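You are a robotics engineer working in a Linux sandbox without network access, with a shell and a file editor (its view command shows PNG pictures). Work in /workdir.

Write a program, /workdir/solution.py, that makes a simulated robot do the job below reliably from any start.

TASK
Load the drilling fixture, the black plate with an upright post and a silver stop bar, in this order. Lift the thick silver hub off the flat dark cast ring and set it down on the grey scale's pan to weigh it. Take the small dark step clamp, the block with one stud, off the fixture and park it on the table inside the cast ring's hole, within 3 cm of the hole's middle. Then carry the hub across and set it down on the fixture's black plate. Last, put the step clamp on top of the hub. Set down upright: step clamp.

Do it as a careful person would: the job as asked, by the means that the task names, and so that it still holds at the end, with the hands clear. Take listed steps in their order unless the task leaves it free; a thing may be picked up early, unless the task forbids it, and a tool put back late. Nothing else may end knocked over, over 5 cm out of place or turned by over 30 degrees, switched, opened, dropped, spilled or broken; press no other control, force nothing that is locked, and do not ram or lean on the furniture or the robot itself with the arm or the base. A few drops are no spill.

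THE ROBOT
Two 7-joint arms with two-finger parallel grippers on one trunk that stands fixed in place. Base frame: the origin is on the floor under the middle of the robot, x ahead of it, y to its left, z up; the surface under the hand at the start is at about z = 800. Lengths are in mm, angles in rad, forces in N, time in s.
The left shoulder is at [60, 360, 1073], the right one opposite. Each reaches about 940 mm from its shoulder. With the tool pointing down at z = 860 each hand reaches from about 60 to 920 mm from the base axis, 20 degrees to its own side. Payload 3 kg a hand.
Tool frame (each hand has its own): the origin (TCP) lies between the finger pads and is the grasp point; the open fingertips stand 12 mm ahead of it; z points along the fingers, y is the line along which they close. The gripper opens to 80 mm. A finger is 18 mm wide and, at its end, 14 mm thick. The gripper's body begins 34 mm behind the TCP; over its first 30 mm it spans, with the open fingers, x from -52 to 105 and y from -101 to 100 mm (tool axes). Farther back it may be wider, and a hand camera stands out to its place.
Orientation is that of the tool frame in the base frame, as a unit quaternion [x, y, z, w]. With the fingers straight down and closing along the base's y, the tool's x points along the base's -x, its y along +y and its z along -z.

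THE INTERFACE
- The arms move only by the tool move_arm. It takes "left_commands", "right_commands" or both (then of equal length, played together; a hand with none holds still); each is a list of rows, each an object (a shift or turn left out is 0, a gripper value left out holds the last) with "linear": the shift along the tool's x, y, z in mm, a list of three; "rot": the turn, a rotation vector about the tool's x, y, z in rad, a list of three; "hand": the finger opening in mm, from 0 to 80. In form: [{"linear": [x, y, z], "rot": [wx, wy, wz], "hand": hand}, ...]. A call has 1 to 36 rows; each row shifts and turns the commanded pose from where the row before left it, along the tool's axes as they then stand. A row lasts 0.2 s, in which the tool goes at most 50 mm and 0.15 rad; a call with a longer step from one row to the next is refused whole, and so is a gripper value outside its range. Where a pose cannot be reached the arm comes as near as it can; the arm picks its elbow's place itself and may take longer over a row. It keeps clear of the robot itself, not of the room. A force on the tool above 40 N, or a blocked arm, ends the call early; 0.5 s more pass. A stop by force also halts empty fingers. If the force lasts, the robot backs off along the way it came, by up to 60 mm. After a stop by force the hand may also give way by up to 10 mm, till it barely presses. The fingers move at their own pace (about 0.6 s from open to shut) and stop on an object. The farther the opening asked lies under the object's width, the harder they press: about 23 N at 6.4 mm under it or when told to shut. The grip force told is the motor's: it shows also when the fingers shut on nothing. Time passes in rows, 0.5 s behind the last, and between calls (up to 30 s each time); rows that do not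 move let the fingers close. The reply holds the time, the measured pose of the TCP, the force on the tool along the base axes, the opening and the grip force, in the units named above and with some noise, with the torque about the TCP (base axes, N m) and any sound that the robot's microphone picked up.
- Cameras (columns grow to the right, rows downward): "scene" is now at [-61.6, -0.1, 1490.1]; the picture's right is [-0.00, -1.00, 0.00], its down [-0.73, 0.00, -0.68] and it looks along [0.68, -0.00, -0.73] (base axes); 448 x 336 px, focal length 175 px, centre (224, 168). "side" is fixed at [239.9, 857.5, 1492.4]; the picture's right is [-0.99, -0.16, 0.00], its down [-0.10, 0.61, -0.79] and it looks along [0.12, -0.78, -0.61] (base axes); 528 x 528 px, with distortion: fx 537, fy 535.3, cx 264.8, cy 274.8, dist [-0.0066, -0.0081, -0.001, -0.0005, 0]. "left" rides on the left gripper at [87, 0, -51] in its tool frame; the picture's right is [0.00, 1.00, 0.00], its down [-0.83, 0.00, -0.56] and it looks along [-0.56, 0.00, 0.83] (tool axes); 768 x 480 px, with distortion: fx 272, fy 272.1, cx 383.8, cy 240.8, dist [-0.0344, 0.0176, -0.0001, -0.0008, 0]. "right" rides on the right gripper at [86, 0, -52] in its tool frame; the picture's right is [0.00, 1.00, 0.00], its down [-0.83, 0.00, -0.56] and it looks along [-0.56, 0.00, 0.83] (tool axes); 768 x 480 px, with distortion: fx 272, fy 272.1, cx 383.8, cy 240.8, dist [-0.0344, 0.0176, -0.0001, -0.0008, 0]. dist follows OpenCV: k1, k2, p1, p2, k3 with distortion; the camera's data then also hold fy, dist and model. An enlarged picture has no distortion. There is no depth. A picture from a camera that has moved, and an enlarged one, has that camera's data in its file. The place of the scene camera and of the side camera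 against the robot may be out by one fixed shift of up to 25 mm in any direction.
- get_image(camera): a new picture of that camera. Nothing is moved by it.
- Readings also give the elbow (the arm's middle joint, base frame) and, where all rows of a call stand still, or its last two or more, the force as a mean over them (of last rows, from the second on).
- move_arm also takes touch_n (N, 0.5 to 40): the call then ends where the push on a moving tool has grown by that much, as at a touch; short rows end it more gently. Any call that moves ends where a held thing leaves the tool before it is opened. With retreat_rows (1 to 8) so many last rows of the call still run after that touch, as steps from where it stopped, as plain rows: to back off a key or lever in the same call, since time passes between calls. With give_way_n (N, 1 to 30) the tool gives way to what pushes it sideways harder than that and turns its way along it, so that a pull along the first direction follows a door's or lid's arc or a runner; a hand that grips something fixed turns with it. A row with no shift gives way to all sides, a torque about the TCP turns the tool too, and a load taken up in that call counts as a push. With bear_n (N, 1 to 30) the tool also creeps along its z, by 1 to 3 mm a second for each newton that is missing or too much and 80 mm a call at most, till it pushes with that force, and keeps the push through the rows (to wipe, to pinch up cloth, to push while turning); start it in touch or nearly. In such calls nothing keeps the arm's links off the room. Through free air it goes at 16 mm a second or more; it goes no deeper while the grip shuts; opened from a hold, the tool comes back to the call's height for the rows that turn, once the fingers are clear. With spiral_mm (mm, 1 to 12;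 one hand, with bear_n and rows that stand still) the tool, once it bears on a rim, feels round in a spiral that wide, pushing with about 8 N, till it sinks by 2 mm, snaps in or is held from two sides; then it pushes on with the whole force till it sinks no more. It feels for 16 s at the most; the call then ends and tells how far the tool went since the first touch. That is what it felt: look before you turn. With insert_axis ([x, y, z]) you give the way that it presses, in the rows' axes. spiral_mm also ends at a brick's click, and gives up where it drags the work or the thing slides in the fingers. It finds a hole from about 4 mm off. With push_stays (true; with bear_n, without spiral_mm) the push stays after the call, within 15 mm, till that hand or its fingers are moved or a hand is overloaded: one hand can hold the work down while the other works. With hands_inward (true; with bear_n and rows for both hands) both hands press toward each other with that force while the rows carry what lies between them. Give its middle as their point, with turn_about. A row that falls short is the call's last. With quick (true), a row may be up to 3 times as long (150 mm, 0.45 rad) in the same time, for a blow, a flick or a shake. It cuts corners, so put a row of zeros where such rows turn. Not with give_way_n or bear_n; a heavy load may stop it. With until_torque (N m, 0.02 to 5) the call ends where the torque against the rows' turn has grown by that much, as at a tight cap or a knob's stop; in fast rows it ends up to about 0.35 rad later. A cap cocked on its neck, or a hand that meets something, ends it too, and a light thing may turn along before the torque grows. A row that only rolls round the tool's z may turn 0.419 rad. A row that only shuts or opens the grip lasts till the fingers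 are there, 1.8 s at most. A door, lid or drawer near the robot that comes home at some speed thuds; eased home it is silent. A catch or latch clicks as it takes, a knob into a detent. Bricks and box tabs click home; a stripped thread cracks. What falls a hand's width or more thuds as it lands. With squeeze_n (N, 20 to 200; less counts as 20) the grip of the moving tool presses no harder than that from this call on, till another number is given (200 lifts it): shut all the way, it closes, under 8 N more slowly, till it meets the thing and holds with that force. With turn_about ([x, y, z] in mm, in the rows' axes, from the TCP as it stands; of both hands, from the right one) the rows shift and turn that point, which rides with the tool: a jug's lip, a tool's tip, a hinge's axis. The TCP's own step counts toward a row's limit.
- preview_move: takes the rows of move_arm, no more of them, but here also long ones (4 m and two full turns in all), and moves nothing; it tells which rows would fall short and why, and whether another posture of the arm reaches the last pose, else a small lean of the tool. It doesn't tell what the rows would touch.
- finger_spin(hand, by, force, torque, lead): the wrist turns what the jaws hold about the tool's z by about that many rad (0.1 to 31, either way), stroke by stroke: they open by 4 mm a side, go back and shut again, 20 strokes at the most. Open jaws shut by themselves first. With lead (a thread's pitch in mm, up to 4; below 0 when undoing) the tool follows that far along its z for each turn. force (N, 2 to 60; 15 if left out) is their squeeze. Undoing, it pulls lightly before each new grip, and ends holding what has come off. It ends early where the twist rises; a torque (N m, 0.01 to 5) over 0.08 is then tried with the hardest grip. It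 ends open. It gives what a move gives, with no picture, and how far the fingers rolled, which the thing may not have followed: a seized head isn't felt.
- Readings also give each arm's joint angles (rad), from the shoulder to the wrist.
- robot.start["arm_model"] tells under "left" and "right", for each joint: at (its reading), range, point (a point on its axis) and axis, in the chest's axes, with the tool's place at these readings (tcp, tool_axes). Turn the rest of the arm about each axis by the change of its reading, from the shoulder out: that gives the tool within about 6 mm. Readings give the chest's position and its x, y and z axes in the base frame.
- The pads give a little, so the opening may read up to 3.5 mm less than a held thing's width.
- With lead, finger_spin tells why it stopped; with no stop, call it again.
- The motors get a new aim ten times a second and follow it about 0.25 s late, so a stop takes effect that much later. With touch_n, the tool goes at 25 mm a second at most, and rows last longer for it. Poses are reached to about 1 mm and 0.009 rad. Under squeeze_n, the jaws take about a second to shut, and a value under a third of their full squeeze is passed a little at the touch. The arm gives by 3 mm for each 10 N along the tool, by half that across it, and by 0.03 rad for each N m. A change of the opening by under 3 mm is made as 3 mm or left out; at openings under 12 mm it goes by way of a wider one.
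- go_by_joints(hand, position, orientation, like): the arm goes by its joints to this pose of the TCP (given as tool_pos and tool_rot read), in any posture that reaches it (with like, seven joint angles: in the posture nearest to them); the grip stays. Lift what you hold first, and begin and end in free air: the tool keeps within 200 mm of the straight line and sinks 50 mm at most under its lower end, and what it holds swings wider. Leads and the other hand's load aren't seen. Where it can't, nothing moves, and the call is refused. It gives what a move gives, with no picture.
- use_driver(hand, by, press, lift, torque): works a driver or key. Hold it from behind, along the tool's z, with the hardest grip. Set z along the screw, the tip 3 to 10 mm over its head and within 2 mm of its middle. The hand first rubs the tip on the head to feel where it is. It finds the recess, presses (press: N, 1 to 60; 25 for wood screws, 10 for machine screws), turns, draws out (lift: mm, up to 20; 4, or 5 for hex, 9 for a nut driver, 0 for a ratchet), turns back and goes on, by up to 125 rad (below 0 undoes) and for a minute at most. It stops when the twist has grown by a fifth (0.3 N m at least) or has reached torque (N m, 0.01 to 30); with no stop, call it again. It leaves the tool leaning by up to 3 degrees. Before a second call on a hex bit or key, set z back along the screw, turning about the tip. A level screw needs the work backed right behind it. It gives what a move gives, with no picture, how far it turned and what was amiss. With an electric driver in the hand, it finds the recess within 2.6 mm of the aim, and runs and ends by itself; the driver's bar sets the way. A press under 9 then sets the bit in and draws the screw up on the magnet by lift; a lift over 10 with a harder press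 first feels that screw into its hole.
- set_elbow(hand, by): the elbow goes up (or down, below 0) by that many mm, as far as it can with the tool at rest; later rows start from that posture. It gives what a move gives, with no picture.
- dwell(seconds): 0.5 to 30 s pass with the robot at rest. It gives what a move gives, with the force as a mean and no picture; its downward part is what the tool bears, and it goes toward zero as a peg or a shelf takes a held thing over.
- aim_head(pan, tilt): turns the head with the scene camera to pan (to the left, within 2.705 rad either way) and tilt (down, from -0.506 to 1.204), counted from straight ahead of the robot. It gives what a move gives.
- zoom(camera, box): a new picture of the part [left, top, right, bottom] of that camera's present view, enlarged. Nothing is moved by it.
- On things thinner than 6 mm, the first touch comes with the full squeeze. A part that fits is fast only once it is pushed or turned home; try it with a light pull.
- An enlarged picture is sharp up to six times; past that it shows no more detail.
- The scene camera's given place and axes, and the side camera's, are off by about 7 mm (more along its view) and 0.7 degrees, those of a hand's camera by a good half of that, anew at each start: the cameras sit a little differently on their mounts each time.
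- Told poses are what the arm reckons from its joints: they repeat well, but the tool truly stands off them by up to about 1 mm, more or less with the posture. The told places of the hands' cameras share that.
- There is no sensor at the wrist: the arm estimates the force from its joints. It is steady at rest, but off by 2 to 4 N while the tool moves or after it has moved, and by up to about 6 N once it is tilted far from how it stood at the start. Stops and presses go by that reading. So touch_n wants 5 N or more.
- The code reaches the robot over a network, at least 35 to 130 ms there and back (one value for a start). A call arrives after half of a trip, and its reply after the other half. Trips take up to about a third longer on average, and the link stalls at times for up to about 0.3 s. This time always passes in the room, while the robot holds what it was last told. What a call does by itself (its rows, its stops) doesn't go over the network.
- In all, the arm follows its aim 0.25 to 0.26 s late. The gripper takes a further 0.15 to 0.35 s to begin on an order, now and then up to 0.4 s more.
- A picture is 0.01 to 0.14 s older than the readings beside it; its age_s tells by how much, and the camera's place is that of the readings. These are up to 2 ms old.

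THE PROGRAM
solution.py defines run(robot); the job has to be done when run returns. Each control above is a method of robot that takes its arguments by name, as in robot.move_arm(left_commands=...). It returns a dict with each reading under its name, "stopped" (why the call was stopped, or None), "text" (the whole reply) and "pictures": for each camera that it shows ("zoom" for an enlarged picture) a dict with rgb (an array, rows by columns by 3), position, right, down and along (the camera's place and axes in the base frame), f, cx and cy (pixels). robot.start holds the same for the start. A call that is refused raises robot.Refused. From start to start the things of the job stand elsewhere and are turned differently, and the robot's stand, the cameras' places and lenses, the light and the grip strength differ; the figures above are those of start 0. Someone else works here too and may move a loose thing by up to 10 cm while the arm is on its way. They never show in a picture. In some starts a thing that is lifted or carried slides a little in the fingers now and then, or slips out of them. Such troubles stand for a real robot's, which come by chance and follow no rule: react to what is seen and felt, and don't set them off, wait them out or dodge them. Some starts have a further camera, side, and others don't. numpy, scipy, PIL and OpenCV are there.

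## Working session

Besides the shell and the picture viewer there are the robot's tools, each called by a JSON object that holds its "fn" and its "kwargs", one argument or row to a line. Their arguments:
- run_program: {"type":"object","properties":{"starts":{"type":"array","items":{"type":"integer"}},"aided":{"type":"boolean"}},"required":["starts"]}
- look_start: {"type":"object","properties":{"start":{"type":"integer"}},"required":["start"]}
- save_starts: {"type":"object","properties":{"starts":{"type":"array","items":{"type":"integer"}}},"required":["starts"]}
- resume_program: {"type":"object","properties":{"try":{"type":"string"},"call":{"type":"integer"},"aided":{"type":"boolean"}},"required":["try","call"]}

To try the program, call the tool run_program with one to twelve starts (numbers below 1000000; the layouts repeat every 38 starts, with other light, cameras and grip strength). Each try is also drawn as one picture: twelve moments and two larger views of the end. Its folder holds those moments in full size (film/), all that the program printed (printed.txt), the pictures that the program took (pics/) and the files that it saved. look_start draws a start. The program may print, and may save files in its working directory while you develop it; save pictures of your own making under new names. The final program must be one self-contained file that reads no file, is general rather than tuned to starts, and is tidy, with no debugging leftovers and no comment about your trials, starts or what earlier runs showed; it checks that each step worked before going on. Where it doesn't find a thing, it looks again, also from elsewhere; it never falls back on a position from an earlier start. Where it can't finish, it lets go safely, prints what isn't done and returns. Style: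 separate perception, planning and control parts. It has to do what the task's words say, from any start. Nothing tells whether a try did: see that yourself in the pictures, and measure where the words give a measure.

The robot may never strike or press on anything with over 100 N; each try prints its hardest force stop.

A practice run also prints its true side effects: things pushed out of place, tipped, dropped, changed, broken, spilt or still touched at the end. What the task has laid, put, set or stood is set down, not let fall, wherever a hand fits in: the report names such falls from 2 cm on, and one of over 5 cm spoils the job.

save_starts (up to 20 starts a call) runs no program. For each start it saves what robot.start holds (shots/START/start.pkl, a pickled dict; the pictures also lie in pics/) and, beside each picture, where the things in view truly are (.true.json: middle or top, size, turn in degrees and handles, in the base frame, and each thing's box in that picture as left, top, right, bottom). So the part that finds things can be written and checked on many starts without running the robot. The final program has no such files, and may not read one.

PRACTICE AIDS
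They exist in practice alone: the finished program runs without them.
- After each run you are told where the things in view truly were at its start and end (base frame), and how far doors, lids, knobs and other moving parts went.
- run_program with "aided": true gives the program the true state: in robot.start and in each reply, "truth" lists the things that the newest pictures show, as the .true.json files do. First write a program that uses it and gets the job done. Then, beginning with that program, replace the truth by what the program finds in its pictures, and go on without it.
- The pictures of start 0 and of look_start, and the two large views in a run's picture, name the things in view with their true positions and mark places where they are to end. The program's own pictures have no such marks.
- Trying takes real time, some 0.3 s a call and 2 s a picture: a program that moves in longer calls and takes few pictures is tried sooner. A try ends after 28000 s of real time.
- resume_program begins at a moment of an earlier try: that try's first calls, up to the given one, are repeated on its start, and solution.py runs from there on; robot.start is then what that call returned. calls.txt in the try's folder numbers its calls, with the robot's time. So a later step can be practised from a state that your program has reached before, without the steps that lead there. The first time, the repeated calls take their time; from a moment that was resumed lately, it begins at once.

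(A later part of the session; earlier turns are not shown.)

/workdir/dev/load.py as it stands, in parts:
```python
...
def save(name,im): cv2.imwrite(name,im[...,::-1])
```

View /workdir/m1.png

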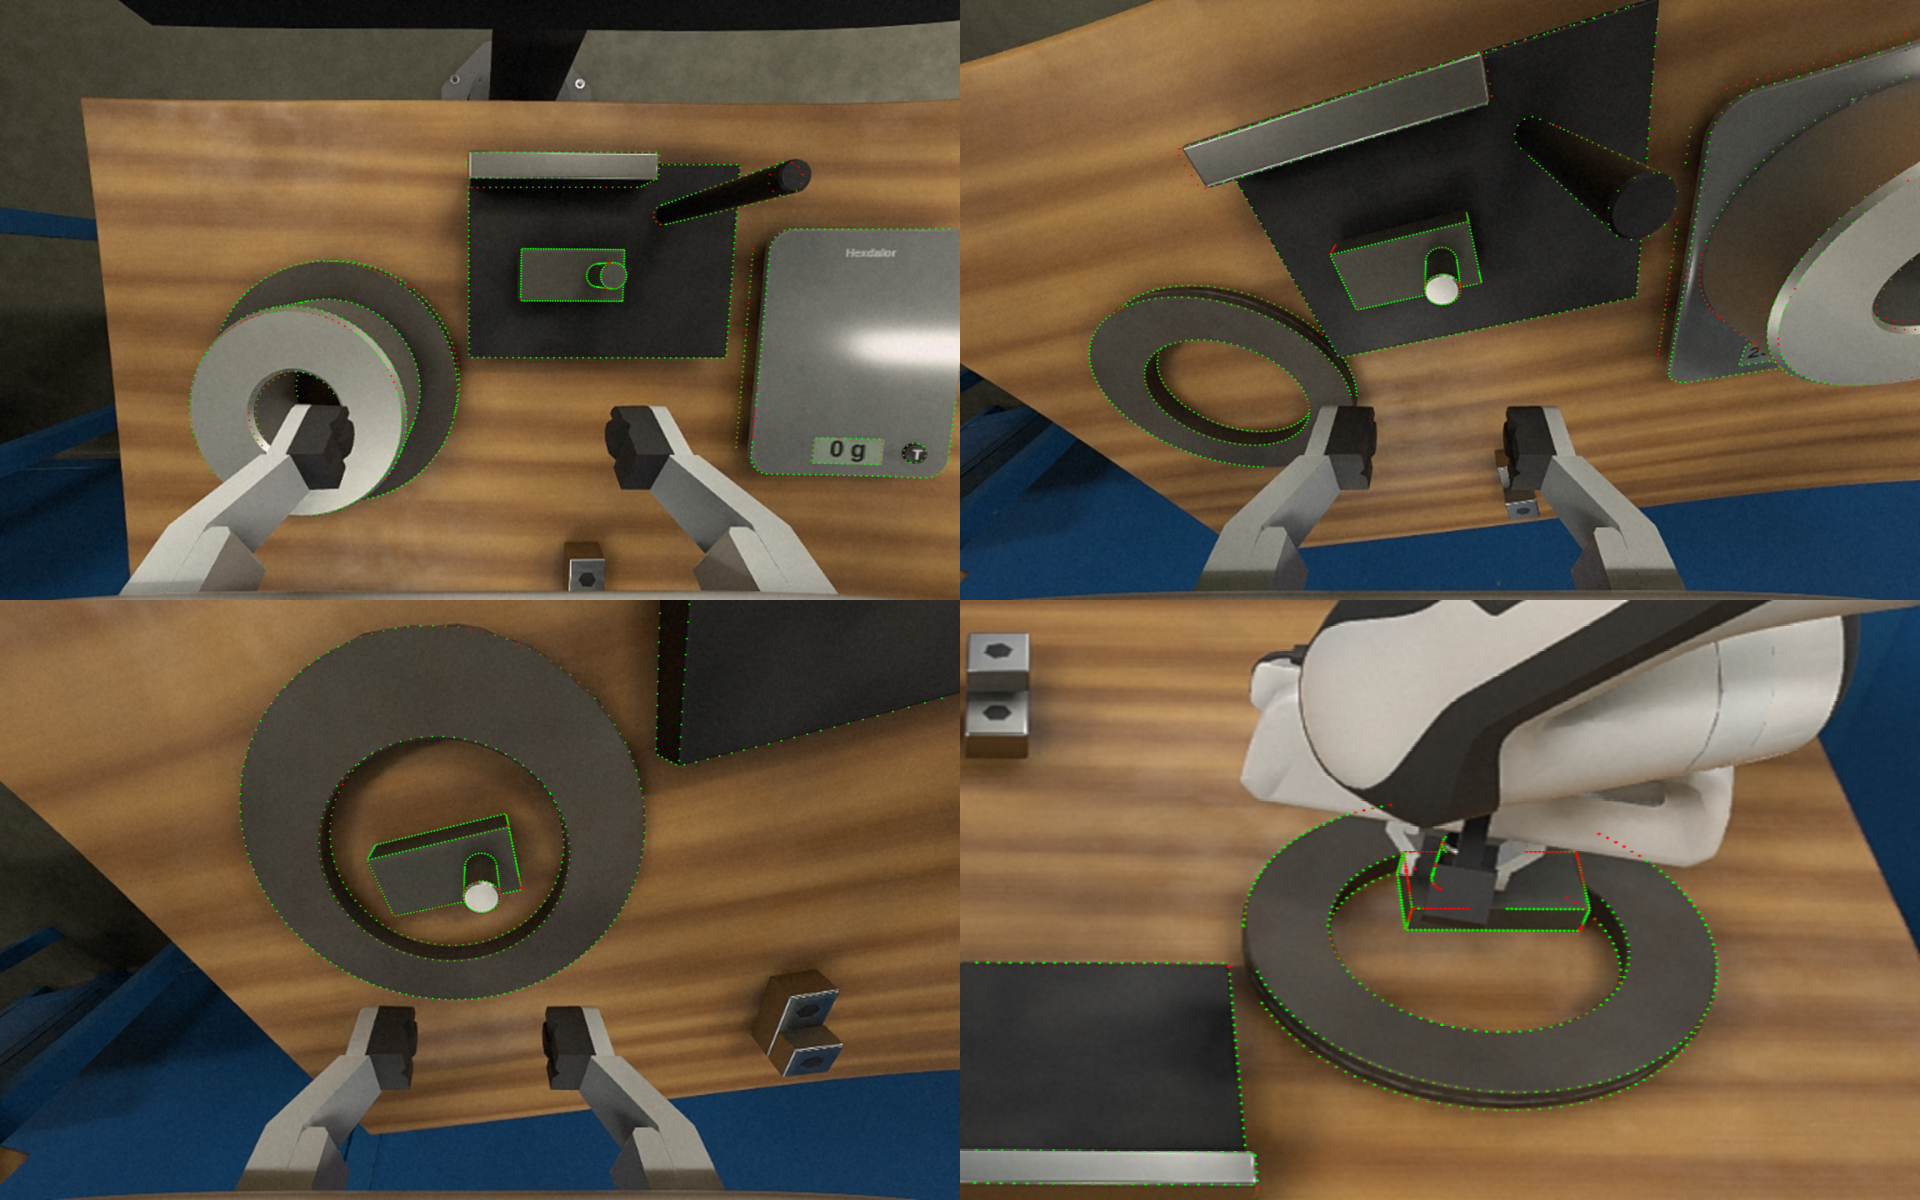

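```bash
cd /workdir && ls && ls src dev runs && cat src/a_shapes.py
```

```text
dev
m1.png
m2.png
m_scene.png
m_side.png
pics
runs
shots
solution.py
src
start0
tab.py
dev:
ev.py
ex1.py
ex2.py
ex3.py
ex4.py
ex5.py
ex6.py
ex7.py
hv.py
lib.py
load.py
t1.py

runs:
003_start0
004_start0
005_start0
006_start0
006_start3
006_start5
006_start7
007_start1
007_start10
007_start11
007_start2
007_start4
007_start6
007_start8
007_start9
008_start0
009_start0
010_start12
010_start13
010_start14
010_start15
010_start16
010_start17
010_start18
010_start2
010_start5
010_start9

src:
a_shapes.py
b_vision.py
"""Load the drilling fixture: weigh the hub, park the clamp, seat the hub, put the clamp on it.

The hub is too heavy for an off-centre pinch, so it is held by spreading the fingers in its
bore; the clamp is held by its stud. Lengths are in mm, angles in rad, poses in the base frame.
"""
from dataclasses import dataclass, field, replace
from functools import lru_cache

import cv2
import numpy as np
from scipy import ndimage, sparse
from scipy.optimize import least_squares
from scipy.sparse.csgraph import dijkstra
from scipy.spatial.transform import Rotation

# =============================================================================================
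# Shapes
# =============================================================================================

UP = np.array([0.0, 0.0, 1.0])


def turn(rotvec):
    return Rotation.from_rotvec(rotvec).as_matrix()


def rotvec_of(rot):
    return Rotation.from_matrix(rot).as_rotvec()


def unit(v):
    return v / np.maximum(np.linalg.norm(v, axis=-1, keepdims=True), 1e-9)


def gap(a, b):
    """Horizontal distance between two points."""
    return float(np.hypot(a[0] - b[0], a[1] - b[1]))


@dataclass(frozen=True)
class Pose:
    pos: np.ndarray
    rot: np.ndarray = field(default_factory=lambda: np.eye(3))

    def to_world(self, points):
        return points @ self.rot.T + self.pos

    def to_local(self, points):
        return (points - self.pos) @ self.rot

    def __matmul__(self, other):
        return Pose(self.to_world(other.pos), self.rot @ other.rot)

    def inverse(self):
        return Pose(-self.pos @ self.rot, self.rot.T)

    def moved(self, shift, rotvec=(0.0, 0.0, 0.0)):
        return Pose(self.pos + shift, turn(rotvec) @ self.rot)

    def at_height(self, z):
        return Pose(np.array([self.pos[0], self.pos[1], z]), self.rot)

    @property
    def tilt(self):
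        return float(np.arccos(np.clip(self.rot[2, 2], -1.0, 1.0)))

    def levelled(self):
        """The same pose, stood upright by the shortest turn."""
        return self.moved(0.0, unit(np.cross(self.rot[:, 2], UP)) * self.tilt)


@dataclass(frozen=True)
class Solid:
    """An upright prism: a box with rounded corners or a cylinder, perhaps bored and bevelled."""
    x: float
    y: float
    half_x: float
    half_y: float
    z0: float
    z1: float
    corner: float = 0.0
    bore: float = 0.0
    bevel: float = 0.0

    @property
    def is_round(self):
        return self.corner >= max(self.half_x, self.half_y)

    def side_distance(self, points):
        dx = np.abs(points[..., 0] - self.x) - self.half_x + self.corner
        dy = np.abs(points[..., 1] - self.y) - self.half_y + self.corner
        core = np.hypot(np.maximum(dx, 0), np.maximum(dy, 0)) + np.minimum(np.maximum(dx, dy), 0)
        outside = core - self.corner
        return np.maximum(outside, self.bore - core) if self.bore else outside

    def distance(self, points):
        side = self.side_distance(points)
        over = np.maximum(points[..., 2] - self.z1, self.z0 - points[..., 2])
        return (np.hypot(np.maximum(side, 0), np.maximum(over, 0))
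                + np.minimum(np.maximum(side, over), 0))

    def cuts(self, starts, ways):
        """Which of the segments start .. start + way pass through the solid."""
        starts = starts - [self.x, self.y, (self.z0 + self.z1) / 2]
        half = np.array([self.half_x, self.half_y, (self.z1 - self.z0) / 2])
        ways = np.where(np.abs(ways) < 1e-9, 1e-9, ways)
        a, b = (-half - starts) / ways, (half - starts) / ways
        enter = np.maximum(np.minimum(a, b).max(axis=1), 0.0)
        leave = np.minimum(np.maximum(a, b).min(axis=1), 1.0)
        if not self.is_round:
            return enter < leave
        speed = (ways[:, :2] ** 2).sum(axis=1)
        nearest = -(starts[:, :2] * ways[:, :2]).sum(axis=1) / speed
        miss = ((starts[:, :2] + nearest[:, None] * ways[:, :2]) ** 2).sum(axis=1)
        outer, inner = (np.sqrt(np.maximum(r * r - miss, 0) / speed)
                        for r in (self.corner, self.bore))
        enter, leave = np.maximum(enter, nearest - outer), np.minimum(leave, nearest + outer)
        return (enter < leave) & ((enter < nearest - inner) | (leave > nearest + inner))


def box(x0, x1, y0, y1, z0, z1, corner=0.0):
    return Solid((x0 + x1) / 2, (y0 + y1) / 2, abs(x1 - x0) / 2, abs(y1 - y0) / 2, z0, z1, corner)


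def cylinder(x, y, radius, z0, z1, bore=0.0, bevel=0.0):
    return Solid(x, y, radius, radius, z0, z1, radius, bore, bevel)


@lru_cache(maxsize=None)
def outline(solid, spacing):
    """Points round the solid's section, and their outward normals."""
    corners = np.array([[1, 1], [-1, 1], [-1, -1], [1, -1]]) * [
        solid.half_x - solid.corner, solid.half_y - solid.corner]
    points, normals = [], []
    for k, corner in enumerate(corners):
        count = int(np.ceil(solid.corner * np.pi / 2 / spacing))
        for angle in (k + (np.arange(count) + 0.5) / max(count, 1)) * np.pi / 2:
            normals.append([np.cos(angle), np.sin(angle)])
            points.append(corner + solid.corner * np.array(normals[-1]))
        normal = np.array([np.cos((k + 1) * np.pi / 2), np.sin((k + 1) * np.pi / 2)])
        side = corners[(k + 1) % 4] - corner
        count = int(np.ceil(np.linalg.norm(side) / spacing))
        for share in (np.arange(count) + 0.5) / max(count, 1):
            normals.append(normal)
            points.append(corner + share * side + solid.corner * normal)
    return (np.pad(np.array(points) + [solid.x, solid.y], ((0, 0), (0, 1))),
            np.pad(np.array(normals), ((0, 0), (0, 1))))


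@lru_cache(maxsize=None)
def skin(solids, spacing=6.0):
    """Points on the sides and undersides of the solids."""
    parts = []
    for s in solids:
        rim = outline(s, spacing)[0]
        parts += [rim + z * UP for z in np.linspace(s.z0, s.z1, int((s.z1 - s.z0) / 12) + 2)]
        x, y = np.meshgrid(*(np.linspace(mid - half, mid + half, int(half / spacing) + 2)
                             for mid, half in ((s.x, s.half_x), (s.y, s.half_y))))
        face = np.stack([x.ravel(), y.ravel(), np.zeros(x.size)], axis=1)
        face = face[s.side_distance(face) < 1e-6]
        parts += [face + s.z0 * UP, face + s.z1 * UP]
    return np.vstack(parts)


# The things of the job, each with its origin in the middle of its foot.
PLATE = box(-80, 80, -110, 110, 0, 25)
STOP_BAR = box(-80, -62, -110, 30, 25, 55)
POST = cylinder(-40, 50, 8, 25, 140)
PAN = box(-110, 110, -85, 85, 0, 18, corner=18)
DISPLAY = box(75, 99, -30, 30, 18, 18)
TARE_BUTTON = cylinder(86, 55, 9, 18, 20)
RING = cylinder(0, 0, 110, 0, 16, bore=70)
HUB = cylinder(0, 0, 78, 0, 60, bore=30, bevel=3)
BLOCK = box(-20, 20, -40, 40, 0, 20)
STUD = cylinder(0, 20, 9, 20, 50)
SHAPES = {"fixture": (PLATE, STOP_BAR, POST), "scale": (PAN, DISPLAY, TARE_BUTTON),
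          "ring": (RING,), "hub": (HUB,), "clamp": (BLOCK, STUD)}
PAN_MIDDLE = np.array([-18.0, 0.0, PAN.z1])
NOMINAL_TABLE_Z = 800.0

# The hand, in the tool frame.
HAND_CAMERA = Pose(np.array([87.0, 0.0, -51.0]), turn([0, -0.593, 0]) @ turn([0, 0, np.pi / 2]))
HAND_BODY = (box(-22, 22, -104, 104, -60, -34), box(-31, 31, -104, 104, -112, -60),
             box(-53, -22, -17, 17, -83, -44), box(73, 111, -13, 13, -85, -48),
             box(28, 80, -6, 6, -98, -68), cylinder(0, 0, 48, -200, -105))


def fingers(opening):
    half = round(opening / 2)
    return tuple(part for s in (1, -1) for part in (
        box(-10, 10, s * half, s * (half + 14), -6, 12),
        box(-11, 11, s * (half + 6), s * (half + 21), -14, -6),
        box(-11, 11, s * (half + 6), s * (half + 27), -34, -14)))


@dataclass(frozen=True)
class Body:
    solids: tuple
    pose: Pose

    def distance(self, points):
        local = self.pose.to_local(points)
        return np.min([s.distance(local) for s in self.solids], axis=0)

    def hides(self, points, eye):
        """Which of the points it hides from the eye; the camera's own housing is left out."""
        starts = self.pose.to_local(points)
        ways = self.pose.to_local(eye) - starts
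        ways = ways - 35.0 * unit(ways)
        return np.any([s.cuts(starts, ways) for s in self.solids], axis=0)

    def points(self):
        return self.pose.to_world(skin(self.solids))


def rod(start, end, radius):
    way = end - start
    rot = turn(unit(np.cross(UP, way)) * np.arccos(unit(way)[2]))
    return Body((cylinder(0, 0, radius, -radius / 2, np.linalg.norm(way) + radius / 2),),
                Pose(start, rot))
```

```bash
cd /workdir && cat src/b_vision.py && cat dev/load.py && cat dev/t1.py
```

```text
# =============================================================================================
# Perception: finding a known shape in a picture by its edges
# =============================================================================================

WEAK_EDGE, CLEAR_EDGE = 0.025, 0.11   # steps in log brightness over two pixels
CHANCE_MATCH = 0.3                    # share of a wrongly placed outline that still meets edges


class View:
    """A picture with its camera and the robot's parts that stood in the way."""

    def __init__(self, camera, picture, blockers, mount_errors):
        self.camera, self.blockers, self.mount_errors = camera, blockers, mount_errors
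        axes = np.stack([picture["right"], picture["down"], picture["along"]], axis=1)
        self.told = Pose(np.array(picture["position"], float), turn(rotvec_of(axes)))
        self.focal = np.array([picture["f"], picture.get("fy", picture["f"])], float)
        self.centre = np.array([picture["cx"], picture["cy"]], float) - 0.5
        self.lens = np.array(picture.get("dist", np.zeros(5)), float)
        self.image = cv2.GaussianBlur(np.log(picture["rgb"].astype(np.float32) + 16), (0, 0), 0.8)
        self.size = np.array(self.image.shape[1::-1])

    def pose_with(self, error):
        return self.told @ Pose(error[:3], turn(error[3:]))

    @property
    def pose(self):
        return self.pose_with(self.mount_errors[self.camera])

    def project(self, points, pose=None):
        local = (pose or self.pose).to_local(points)
        x, y = (np.clip(local[..., k] / np.maximum(local[..., 2], 1.0), -2.5, 2.5) for k in (0, 1))
        k1, k2, p1, p2, k3 = self.lens
        r2 = x * x + y * y
        gain = 1 + r2 * (k1 + r2 * (k2 + r2 * k3))
        bent = np.stack([x * gain + 2 * p1 * x * y + p2 * (r2 + 2 * x * x),
                         y * gain + p1 * (r2 + 2 * y * y) + 2 * p2 * x * y], axis=-1)
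        return bent * self.focal + self.centre

    def contains(self, pixels):
        return ((pixels > 3) & (pixels < self.size - 4)).all(axis=-1)

    def sample(self, pixels, image=None):
        pixels = pixels.astype(np.float32)
        return cv2.remap(self.image if image is None else image, pixels[..., 0], pixels[..., 1],
                         cv2.INTER_LINEAR, borderMode=cv2.BORDER_REPLICATE)

    def mm_per_pixel(self, point):
        return float(np.linalg.norm(point - self.pose.pos) / self.focal[0])

    def from_above(self, low, high, z, cell):
        """The picture laid out on a level plane (rows along x), and where it covers that."""
        x, y = np.meshgrid(*(np.arange(low[k], high[k], cell) for k in (0, 1)), indexing="ij")
        plane = np.stack([x, y, np.full_like(x, z)], axis=-1)
        pixels = self.project(plane)
        blur = 0.4 * cell / self.mm_per_pixel(plane.mean(axis=(0, 1)))
        image = cv2.GaussianBlur(self.image, (0, 0), blur)
        return self.sample(pixels, image), self.contains(pixels)


def edge_strength(step):
    return np.clip((step - WEAK_EDGE) / (CLEAR_EDGE - WEAK_EDGE), 0, 1)


def colour_step(across, along):
    """Size of a colour step across an edge, less what also changes along it."""
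    return np.sqrt((across ** 2).mean(axis=-1)) - 0.7 * np.sqrt((along ** 2).mean(axis=-1))


def edges_of(solids, eye, spacing):
    """Points on the edges that face the eye, and the edges' directions, in the shape's frame."""
    points, ways, lifts = [], [], []
    for s in solids:
        rim, normals = outline(s, spacing)
        walls = [(rim, normals)]
        if s.bore:
            inner, outward = outline(cylinder(s.x, s.y, s.bore, 0, 0), spacing)
            walls.append((inner, -outward))
        for wall, normal in walls:
            levels = [(0.0, s.z1 - s.bevel, 1.0)]
            levels += [(s.bevel, s.z1, 1.0)] if s.bevel else []
            levels += [(0.0, s.z0 + s.bevel, 0.3)] if s.z1 - s.z0 > 5 else []
            for inset, z, rise in levels:
                points.append(wall - inset * normal + z * UP)
                ways.append(np.cross(UP, normal))
                lifts.append(0.5 * normal + 0.5 * rise * UP)
        heights = np.arange(s.z0 + s.bevel + spacing / 2, s.z1 - s.bevel, spacing)[:, None] * UP
        for foot in upright_edges(s, eye):
            points.append(foot + heights)
            ways.append(np.tile(UP, (len(heights), 1)))
            lifts.append(np.tile(0.7 * unit(foot - [s.x, s.y, 0]), (len(heights), 1)))
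    points, ways, lifts = np.vstack(points), np.vstack(ways), np.vstack(lifts)
    shown = ~Body(solids, Pose(np.zeros(3))).hides(points + lifts, eye)
    shown &= np.linalg.norm(np.cross(unit(eye - points), ways), axis=1) > 0.3
    return points[shown], ways[shown], lifts[shown]


def upright_edges(solid, eye):
    """Feet of a box's upright edges, or of a cylinder's two contour lines."""
    middle = np.array([solid.x, solid.y, 0.0])
    if solid.corner == 0:
        return [middle + [i * solid.half_x, j * solid.half_y, 0] for i in (-1, 1) for j in (-1, 1)]
    if not solid.is_round or gap(eye, middle) <= solid.corner:
        return []
    bearing = np.arctan2(eye[1] - solid.y, eye[0] - solid.x)
    spread = np.arccos(solid.corner / gap(eye, middle))
    return [middle + solid.corner * np.array([np.cos(a), np.sin(a), 0])
            for a in (bearing - spread, bearing + spread)]


@dataclass
class Fit:
    """A shape's pose in a view, with the picture's edges that it was matched to."""
    pose: Pose
    points: np.ndarray      # on the shape, in its frame
    normals: np.ndarray     # across the edge, in the picture
    offsets: np.ndarray     # of the matched edge along that normal
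    weights: np.ndarray
    shown: float            # share of the outline that is in view
    match: float            # share of that which lies on edges

    @property
    def evidence(self):
        return self.shown * (self.match - CHANCE_MATCH)


def match_edges(view, solids, pose, others, slack):
    """Pair each visible edge point with the likeliest picture edge within some pixels."""
    eye = view.pose.pos
    spacing = 2.0 if solids[0].half_x < 40 else 5.0
    points, ways, lifts = edges_of(solids, pose.to_local(eye), spacing)
    total = max(len(points), 1)
    pixels = view.project(pose.to_world(points))
    shown = view.contains(pixels)
    for body in list(others) + view.blockers:
        shown &= ~body.hides(pose.to_world(points + 2 * lifts), eye)
    if shown.sum() < 12:
        return Fit(pose, points[:0], pixels[:0], np.zeros(0), np.zeros(0), 0.0, 0.0)
    points, ways, pixels = points[shown], ways[shown], pixels[shown]
    along = unit(view.project(pose.to_world(points + ways)) - pixels)
    normals = along[:, ::-1] * [1, -1]
    span = int(2.5 * slack) + 3
    steps = np.arange(-span, span + 1.0)
    line = pixels[:, None] + steps[:, None] * normals[:, None]
    before, on, after = (view.sample(line + k * along[:, None]) for k in (-1.5, 0.0, 1.5))
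    profile = (before + on + after) / 3
    step = colour_step(profile[:, 2:] - profile[:, :-2], (after - before)[:, 1:-1] / 1.5)
    left, middle, right = step[:, :-2], step[:, 1:-1], step[:, 2:]
    places = steps[2:-2] + np.clip((right - left) / (4 * middle - 2 * (left + right) + 1e-9), -1, 1)
    merit = (((middle >= left) & (middle > right)) * edge_strength(middle)
             * np.exp(-0.5 * (places / slack) ** 2))
    best = np.arange(len(points)), merit.argmax(axis=1)
    return Fit(pose, points, normals, (pixels * normals).sum(axis=1) + places[best],
               merit[best], len(points) / total, float(merit[best].mean()))


def fit_pose(view, solids, pose, others, free=False, slack_mm=3.0):
    """Draw a nearly right pose onto the picture's edges; unless free, it only slides and spins."""
    final = 1.2
    first = max(slack_mm / view.mm_per_pixel(pose.pos), 2.0)
    axes = [0, 1, 2, 3, 4, 5] if free else [0, 1, 5]
    for slack in np.geomspace(first, final, 10 if free else 6):
        fit = match_edges(view, solids, pose, others, slack)
        if not fit.shown:
            return fit
        world = pose.to_world(fit.points)
        now = (view.project(world) * fit.normals).sum(axis=1)
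        nudges = [np.eye(3)[k] if k < 3 else np.cross(np.eye(3)[k - 3], world - pose.pos) / 50
                  for k in axes]
        slopes = np.stack([(view.project(world + n) * fit.normals).sum(axis=1) - now
                           for n in nudges], axis=1)
        weighted = slopes.T * fit.weights
        change = np.zeros(6)
        change[axes] = np.linalg.solve(weighted @ slopes + 0.05 * np.eye(len(axes)),
                                       weighted @ (fit.offsets - now))
        pose = pose.moved(change[:3], change[3:] / 50)
    return match_edges(view, solids, pose, others, final)


def search_poses(view, solids, around, radius, spins, count=4):
    """The best few poses among all slides of a pose within a radius and the given spins."""
    bins = 12
    eye = view.pose.pos
    size = float(np.linalg.norm(skin(solids)[:, :2], axis=1).max())
    cell = max(1.0, size / 65, radius / 400)
    stride = 2 * cell
    z = around.pos[2] + solids[0].z1
    margin = radius + size + 60
    low = around.pos[:2] - margin
    image, covered = view.from_above(low, low + 2 * margin, z, cell)
    dx, dy = (cv2.Sobel(image, cv2.CV_32F, i, 1 - i) / 4 for i in (0, 1))
    maps = []
    for angle in np.arange(bins) * np.pi / bins:
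        c, s = float(np.cos(angle)), float(np.sin(angle))
        strength = edge_strength(0.5 * colour_step(c * dy - s * dx, 2 * (c * dx + s * dy)))
        strength = cv2.blur(cv2.dilate(strength, np.ones((3, 3))), (3, 3))
        maps.append(np.where(covered, strength, 0.1))
    maps = np.array(maps, np.float32)
    slides = np.arange(-radius, radius + 1e-6, stride)
    best = np.zeros((len(slides), len(slides)), np.float32)
    best_spin = np.zeros(best.shape)
    for spin in spins:
        pose = around.moved(0.0, spin * UP)
        points, ways, _ = edges_of(solids, pose.to_local(eye), size / 9)
        ends = np.stack([pose.to_world(points), pose.to_world(points + ways)])
        scale = (eye[2] - z) / np.maximum(eye[2] - ends[..., 2:], 10.0)
        flat = eye[:2] + (ends[..., :2] - eye[:2]) * scale
        way = flat[1] - flat[0]
        layers = np.rint(np.arctan2(way[:, 1], way[:, 0]) * bins / np.pi).astype(int) % bins
        cells = (flat[0, :, :, None] + scale[0, :, :, None] * slides - low[:, None]) / cell
        cells = np.clip(np.rint(cells).astype(int), 0, min(covered.shape) - 1)
        score = sum(maps[k].take(rows, 0).take(cols, 1) for k, (rows, cols) in zip(layers, cells))
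        score = score / len(layers)
        best_spin[score > best] = spin
        best = np.maximum(best, score)
    peaks = np.argwhere(best == ndimage.maximum_filter(best, 5))
    peaks = peaks[np.argsort(-best[tuple(peaks.T)])[:count]]
    return [around.moved([slides[i], slides[j], 0.0], best_spin[i, j] * UP) for i, j in peaks]


import pickle,glob,sys,time
exec(open('/workdir/src/a_shapes.py').read()+open('/workdir/src/b_vision.py').read())
NAMES={'fixture':'drilling fixture','scale':'parts scale','ring':'cast ring blank','hub':'aluminium hub','clamp':'step clamp'}
HH={'fixture':70,'scale':9,'ring':8,'hub':30,'clamp':25}
def true_poses(d):
    out={}
    for k,n in NAMES.items():
        if n in d['truth']:
            c,y,t=d['truth'][n]; out[k]=Pose(np.array(c,float)-HH[k]*UP,turn(np.radians(y-90)*UP))
    return out
def mkview(d,errs):
    bl=[Body(HAND_BODY+fingers(d['width'][h]),Pose(*d['tool'][h])) for h in ('left','right')]
    return View(d['cam'],d['pic'],bl,errs)
def zero(): return {c:np.zeros(6) for c in('left','right','scene')}
def draw(view,fits,rgb=None,k=1):
    im=np.clip(np.exp(view.image)-16,0,255).astype(np.uint8) if rgb is None else rgb.copy()
    im=cv2.resize(im,None,fx=k,fy=k,interpolation=cv2.INTER_CUBIC)
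    for f in fits:
        for (u,v),w in zip(view.project(f.pose.to_world(f.points)),f.weights):
            cv2.circle(im,(int(round(((u+.5)*k-.5)*16)),int(round(((v+.5)*k-.5)*16))),14,(int(255*(1-w)),int(255*w),0),-1,cv2.LINE_AA,4)
    return im
def save(name,im): cv2.imwrite(name,im[...,::-1])
exec(open('/workdir/dev/load.py').read())
D=pickle.load(open('runs/010_start15/data.pkl','rb'))
ims=[]
for i in (2,11,16,15):
    d=D[i]; v=mkview(d,zero()); T=true_poses(d); fits=[]
    for k,p in T.items():
        others=[Body(SHAPES[o],q) for o,q in T.items() if o!=k]
        t=time.time()
        c=search_poses(v,SHAPES[k],p,30,[0],1)[0]
        f=fit_pose(v,SHAPES[k],c,others,free=True); fits.append(f)
        print(i,k,np.round(f.pose.pos-p.pos,1),'shown %.2f match %.2f'%(f.shown,f.match),'%.2fs'%(time.time()-t))
    ims.append(cv2.resize(draw(v,fits,d['pic']['rgb'],2),(960,600),interpolation=cv2.INTER_AREA))
save('m1.png',np.vstack([np.hstack(ims[:2]),np.hstack(ims[2:])]))
```

```bash
cd /workdir && cat dev/lib.py && cat dev/ex7.py && cat dev/ev.py
```

```text
import numpy as np, cv2, pickle
from scipy.spatial.transform import Rotation as Rot
def down_R(yaw, tilt=0.0):
    """tool pointing down; yaw=0: tool x along -x. tilt>0 about tool y"""
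    R0=np.array([[-1,0,0],[0,1,0],[0,0,-1.]])
    return Rot.from_rotvec([0,0,yaw]).as_matrix()@R0@Rot.from_rotvec([0,tilt,0]).as_matrix()
class Ctl:
    def __init__(s,robot):
        s.r=robot; s.last=robot.start
        s.cmd={h:s.meas(h) for h in('left','right')}
    def meas(s,h):
        return np.array(s.last[h+'_tool_pos'],float),Rot.from_quat(s.last[h+'_tool_rot']).as_matrix()
    def rows(s,h,p,R,step=40,rstep=0.13,hand=None):
        p0,R0=s.meas(h)
        p=np.array(p,float)
        rv=Rot.from_matrix(R0.T@R).as_rotvec()
        n=int(max(1,np.ceil(np.linalg.norm(p-p0)/step),np.ceil(np.linalg.norm(rv)/rstep)))
        out=[];Rc=R0
        for i in range(n):
            d=Rc.T@(p-p0)/n
            row={'linear':[float(x) for x in d],'rot':[float(x) for x in rv/n]}
            if hand is not None: row['hand']=hand
            out.append(row); Rc=Rc@Rot.from_rotvec(rv/n).as_matrix()
        return out
    def go(s,h,p,R=None,step=40,rstep=0.13,hand=None,**kw):
        if R is None: R=s.meas(h)[1]
        rows=s.rows(h,p,R,step,rstep,hand)
        while rows:
            s.last=s.r.move_arm(**{h+'_commands':rows[:36]},**kw); rows=rows[36:]
            if s.last['stopped']: break
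        s.show(h); return s.last
    def grip(s,h,w,**kw):
        s.last=s.r.move_arm(**{h+'_commands':[{'hand':w}]},**kw); s.show(h); return s.last
    def show(s,h):
        l=s.last
        print(l['t'],h,l[h+'_tool_pos'],l[h+'_tool_rot'],'F',l[h+'_force'],'M',l[h+'_moment'],'w',l[h+'_width'],l[h+'_grip_force'],l['stopped'],list(l.get('pictures',{})))
def project(pic,P):
    P=np.atleast_2d(P)-pic['position']
    x=P@pic['right'];y=P@pic['down'];z=P@pic['along']
    x=x/z;y=y/z
    if 'dist' in pic:
        k1,k2,p1,p2,k3=pic['dist'];r2=x*x+y*y
        g=1+k1*r2+k2*r2*r2+k3*r2**3
        x,y=x*g+2*p1*x*y+p2*(r2+2*x*x),y*g+p1*(r2+2*y*y)+2*p2*x*y
    return np.stack([pic['cx']+pic['f']*x,pic['cy']+pic.get('fy',pic['f'])*y],1)
def truth(reply):
    t=reply['truth']
    if isinstance(t,dict): t=t['things']
    return {o['name']:o for o in t}
SH={'left':np.array([60,360.]),'right':np.array([60,-360.])}
def run(robot):
    import sys; so=sys.stdout; sys.stdout=open("log.txt","w")
    c=Ctl(robot); data=[]
    prev={}
    def watch(r):
        if 'truth' not in r: return
        for k,o in truth(r).items():
            if 'centre' in o and 'button' not in k:
                v=(o['centre'],o['yaw'],o['tilt'])
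                if k in prev and (np.linalg.norm(np.subtract(v[0],prev[k][0]))>1.5 or abs(v[1]-prev[k][1])>2 or abs(v[2]-prev[k][2])>1): print('      >>',k,v)
                prev[k]=v
    show0=c.show
    def show(h):
        show0(h); watch(c.last)
    c.show=show
    def pic(cam,tag,box=None):
        r=robot.get_image(camera=cam) if box is None else robot.zoom(camera=cam,box=box)
        p=r['pictures'][cam if box is None else 'zoom']; watch(r)
        data.append(dict(cam=cam,tag=tag,pic=p,truth=dict(prev),seen=list(truth(r)),tool={h:c.meas(h) for h in SH},width={h:c.last[h+'_width'] for h in SH}))
        return p
    P=lambda k:np.array(prev[k][0],float)
    HUB,CL,FX,SC,RG='aluminium hub','step clamp','drilling fixture','parts scale','cast ring blank'
    def park(h):
        p,_=c.meas(h)
        if p[2]<1040: c.go(h,[p[0],p[1],1050])
        c.go(h,[380,500 if h=='left' else -500,1180],down_R(0))
    watch(robot.start)
    park('left');park('right')
    c.last=robot.aim_head(pan=0,tilt=0.86)
    sp=pic('scene','full')
    def zoom(tag,Q,half):
        u,v=project(sp,Q)[0]; half=half*sp['f']/180
        return pic('scene',tag,[int(u-half),int(v-half*.75),int(u+half),int(v+half*.75)])
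    zoom('all',P(FX)+[70,0,-50],95)
    def dist(h,q): return np.linalg.norm(q[:2]-SH[h])
    def look(h,q,tag,yaw,tilt,height):
        R=down_R(yaw,tilt); d=R@np.array([-0.56,0,0.83]); cam=q-d*height/abs(d[2])
        c.go(h,cam-R@np.array([87,0,-51]),R); pic(h,tag)
    def move_hub(h,dest,zs,via,tag,yaw=0):
        R=down_R(yaw)
        p=P(HUB); c.go(h,[p[0],p[1],1000],R,hand=10)
        for k in range(3):
            p=P(HUB); c.go(h,[p[0],p[1],p[2]+30+75],R,hand=10); pic(h,tag+'_pre')
            if np.linalg.norm(P(HUB)-p)<3: break
        c.go(h,[p[0],p[1],p[2]+30+18],R)
        c.go(h,[p[0],p[1],p[2]+30-4.5],R,step=10,touch_n=10)
        c.grip(h,80)
        z=836+55.5
        c.go(h,[p[0],p[1],z+8],R,step=5); pic(h,tag+'_hold')
        for q in via+[dest]:
            c.go(h,[q[0],q[1],z],R,step=20)
            if c.last[h+'_force'][2]>-12: print('LOST'); pic(h,'lost'); return False
        c.go(h,[dest[0],dest[1],z],R,step=20)
        pic(h,tag+'_over'); zoom(tag+'_over',dest,45)
        c.go(h,[dest[0],dest[1],zs+55.5-12],R,step=3,touch_n=20)
        c.grip(h,10)
        c.go(h,[dest[0],dest[1],zs+135],R); pic(h,tag+'_post')
        c.go(h,[dest[0],dest[1],1000],R)
        return True
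    def clear(p,R,w):
        boxes=[((-22,22),(-104,104),(-60,-34)),((-32,32),(-104,104),(-112,-60)),((-53,-20),(-17,17),(-83,-44)),((72,111),(-14,14),(-85,-48)),((28,80),(-6,6),(-98,-68)),((-11,11),(-w/2-26,w/2+26),(-34,-6)),((-10,10),(-w/2-14,w/2+14),(-6,12))]
        F=P(FX); pts=np.array([[F[0]-40,F[1]+50,z] for z in range(830,941,5)])
        q=(pts-p)@R; d=1e9
        for b in boxes:
            b=np.array(b); d=min(d,np.linalg.norm(np.maximum(np.maximum(b[:,0]-q,q-b[:,1]),0),axis=1).min()-8)
        return d
    def move_clamp(h,dest,zs,zc,tag):
        def stud():
            a=np.radians(prev[CL][1]); return P(CL)+20*np.array([np.cos(a),np.sin(a),0])+[0,0,11]
        p=stud(); c.go(h,[p[0],p[1],1020],hand=40)
        for k in range(8):
            p=stud()
            _,yaw,tilt=max((min(clear(p,down_R(y,t),40),18)-abs(t)*15-abs(y)*0.5,y,t) for y in np.radians(np.arange(-90,181,15)) for t in (0,-.2,-.4,.2,.4))
            R=down_R(yaw,tilt); c.go(h,p+[0,0,100],R); pic(h,tag+'_pre'); c.last=robot.dwell(seconds=0.5); watch(c.last)
            if np.linalg.norm(stud()-p)<2: break
        print('GRASP',yaw,tilt,clear(p,R,40))
        c.go(h,p+[0,0,42],R); pic(h,tag+'_near')
        c.go(h,p,R,step=10,touch_n=10)
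        c.grip(h,0)
        dest=dest+(p-P(CL))*[1,1,0]
        c.go(h,[p[0],p[1],zc+36],R,step=10); pic(h,tag+'_hold')
        def lost():
            if c.last[h+'_width']<12 or c.last['stopped']:
                print('LOST'); print(c.last['text'].replace('\n',' | ')[-400:]); c.last=robot.dwell(seconds=1); watch(c.last); c.go(h,c.meas(h)[0]*[1,1,0]+[0,0,990],hand=40); pic(h,'lost'); zoom('lost',P(CL),45); return True
        if lost(): return False
        c.go(h,[dest[0],dest[1],zc+36],R,step=20)
        if lost(): return False
        c.go(h,[dest[0],dest[1],zc+36],R,step=20)
        pic(h,tag+'_over'); zoom(tag+'_over',dest,45)
        if lost(): return False
        c.go(h,[dest[0],dest[1],zs+36-5],R,step=2,touch_n=8)
        c.grip(h,40)
        c.go(h,[dest[0],dest[1],zs+130],R); pic(h,tag+'_post')
        c.go(h,[dest[0],dest[1],1020],R)
        return True
    def job():
        pan=lambda:P(SC)+[-18,0,9]
        h=min(SH,key=lambda h:max(dist(h,P(HUB)),dist(h,pan())))
        relay=max(dist(h,P(HUB)),dist(h,pan()))>790
        if relay: h='right'
        print('HAND',h,relay)
        F=P(FX); mid=np.array([F[0]+175,F[1],800])
        cal=[(0,0.5,260),(1.5,0.3,220),(-1.2,0.3,220)]
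        for a in cal: look(h,np.array([F[0]+30,F[1]-(100 if h=='right' else 0),840]),'cal',*a)
        c.go(h,c.meas(h)[0]+[0,0,30],down_R(0))
        if relay:
            mid[1]=0
            if not move_hub(h,mid,800,[],'hub0'): return
            park(h); h='left'
            if not move_hub(h,pan(),818,[],'hub1'): return
        elif not move_hub(h,pan(),818,[mid+[0,-100,0],mid+[-10,80,0]],'hub1'): return
        g='right' if dist('right',P(RG))<dist('left',P(RG))+100 else 'left'
        if g!=h: park(h)
        zoom('ring',P(RG),45)
        if not move_clamp(g,P(RG),800,840,'clamp1'): return
        dest=P(FX)+[23,-20,-45]
        h=min(SH,key=lambda h:max(dist(h,P(HUB)),dist(h,dest)))
        if g!=h: park(g)
        if not move_hub(h,dest,825,[dest+[30,100,0],dest+[20,0,0]],'hub2',-0.15): return
        if g!=h: park(h)
        if not move_clamp(g,P(HUB),885,905,'clamp2'): return
        park(g)
        zoom('end',P(FX)+[70,0,-50],95); zoom('endF',P(FX),45)
        print('DONE')
    try: job()
    finally: pickle.dump(data,open("data.pkl","wb")); sys.stdout.close(); sys.stdout=so
import sys,re,ast
# compact list of object-in-hand offsets and of events
for d in sys.argv[1:]:
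    import os
    f=d+'/log.txt' if os.path.exists(d+'/log.txt') else d+'/printed.txt'
    print('==',d); pos=None; out=[]
    for l in open(f):
        m=re.match(r'([\d.]+) (left|right) (\[.*?\]).* F (\[.*?\]).* w ([\d.]+) ([\d.]+) (.*)',l)
        if m:
            t=m[1];pos=ast.literal_eval(m[3]);F=ast.literal_eval(m[4]);w=float(m[5])
            if not m[7].startswith('None') and 'changed by as much' not in m[7]: out.append('\n  STOP %s %s\n'%(t,m[7][:90]))
            continue
        m=re.match(r'\s+>> (.*) \((\[.*\]), (.*), (.*)\)',l)
        if m and pos:
            c=ast.literal_eval(m[2]); rel=[round(a-b) for a,b in zip(c,pos)]
            s='%s%s t%s'%(m[1].split()[-1],rel,m[4])
            norm=(m[1].endswith('hub') and abs(rel[2]+26)<=1.5 or m[1].endswith('clamp') and abs(rel[2]+11)<=1.5) and abs((rel[0]**2+rel[1]**2)**.5-(20 if m[1].endswith('clamp') else 0))<3 and int(m[4])<3
            if not norm: out.append('%s:%s at%s yaw%s w%s;'%(t,s,[int(x) for x in c],m[3],w))
        elif not m: out.append(l.strip()+';')
    print(' '.join(out))
```

```bash
cd /workdir && cat > dev/t0.py <<'EOF'
exec(open('/workdir/dev/load.py').read())
D=pickle.load(open('runs/010_start15/data.pkl','rb'))
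for i,d in enumerate(D): print(i,d['cam'],d['tag'],d['pic']['rgb'].shape, round(d['pic']['f']))
sel=[0,1,2,3,4,5]
ims=[cv2.resize(D[i]['pic']['rgb'],(640,400 if D[i]['cam']!='scene' else 400)) for i in sel]
save('m1.png',np.vstack([np.hstack(ims[:3]),np.hstack(ims[3:])]))
EOF
python dev/t0.py; ls runs/010_start15; cat runs/010_start15/printed.txt | tail -30
```

```text
0 scene full (336, 448, 3) 188
1 scene all (336, 448, 3) 424
2 right cal (480, 768, 3) 272
3 right cal (480, 768, 3) 272
4 right cal (480, 768, 3) 272
5 right hub1_pre (480, 768, 3) 272
6 right hub1_hold (480, 768, 3) 272
7 right hub1_over (480, 768, 3) 272
8 scene hub1_over (336, 448, 3) 888
9 right hub1_post (480, 768, 3) 272
10 scene ring (336, 448, 3) 901
11 right clamp1_pre (480, 768, 3) 272
12 right clamp1_near (480, 768, 3) 272
13 right clamp1_hold (480, 768, 3) 272
14 right clamp1_over (480, 768, 3) 272
15 scene clamp1_over (336, 448, 3) 894
16 right clamp1_post (480, 768, 3) 272
17 left hub2_pre (480, 768, 3) 272
18 left hub2_hold (480, 768, 3) 272
19 left hub2_over (480, 768, 3) 272
20 scene hub2_over (336, 448, 3) 894
21 left hub2_post (480, 768, 3) 272
22 right clamp2_pre (480, 768, 3) 272
23 right clamp2_near (480, 768, 3) 272
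24 right clamp2_hold (480, 768, 3) 272
25 right lost (480, 768, 3) 272
26 scene lost (336, 448, 3) 901
calls.txt
data.pkl
film
film.png
log.txt
pics
printed.txt
solution.py
```

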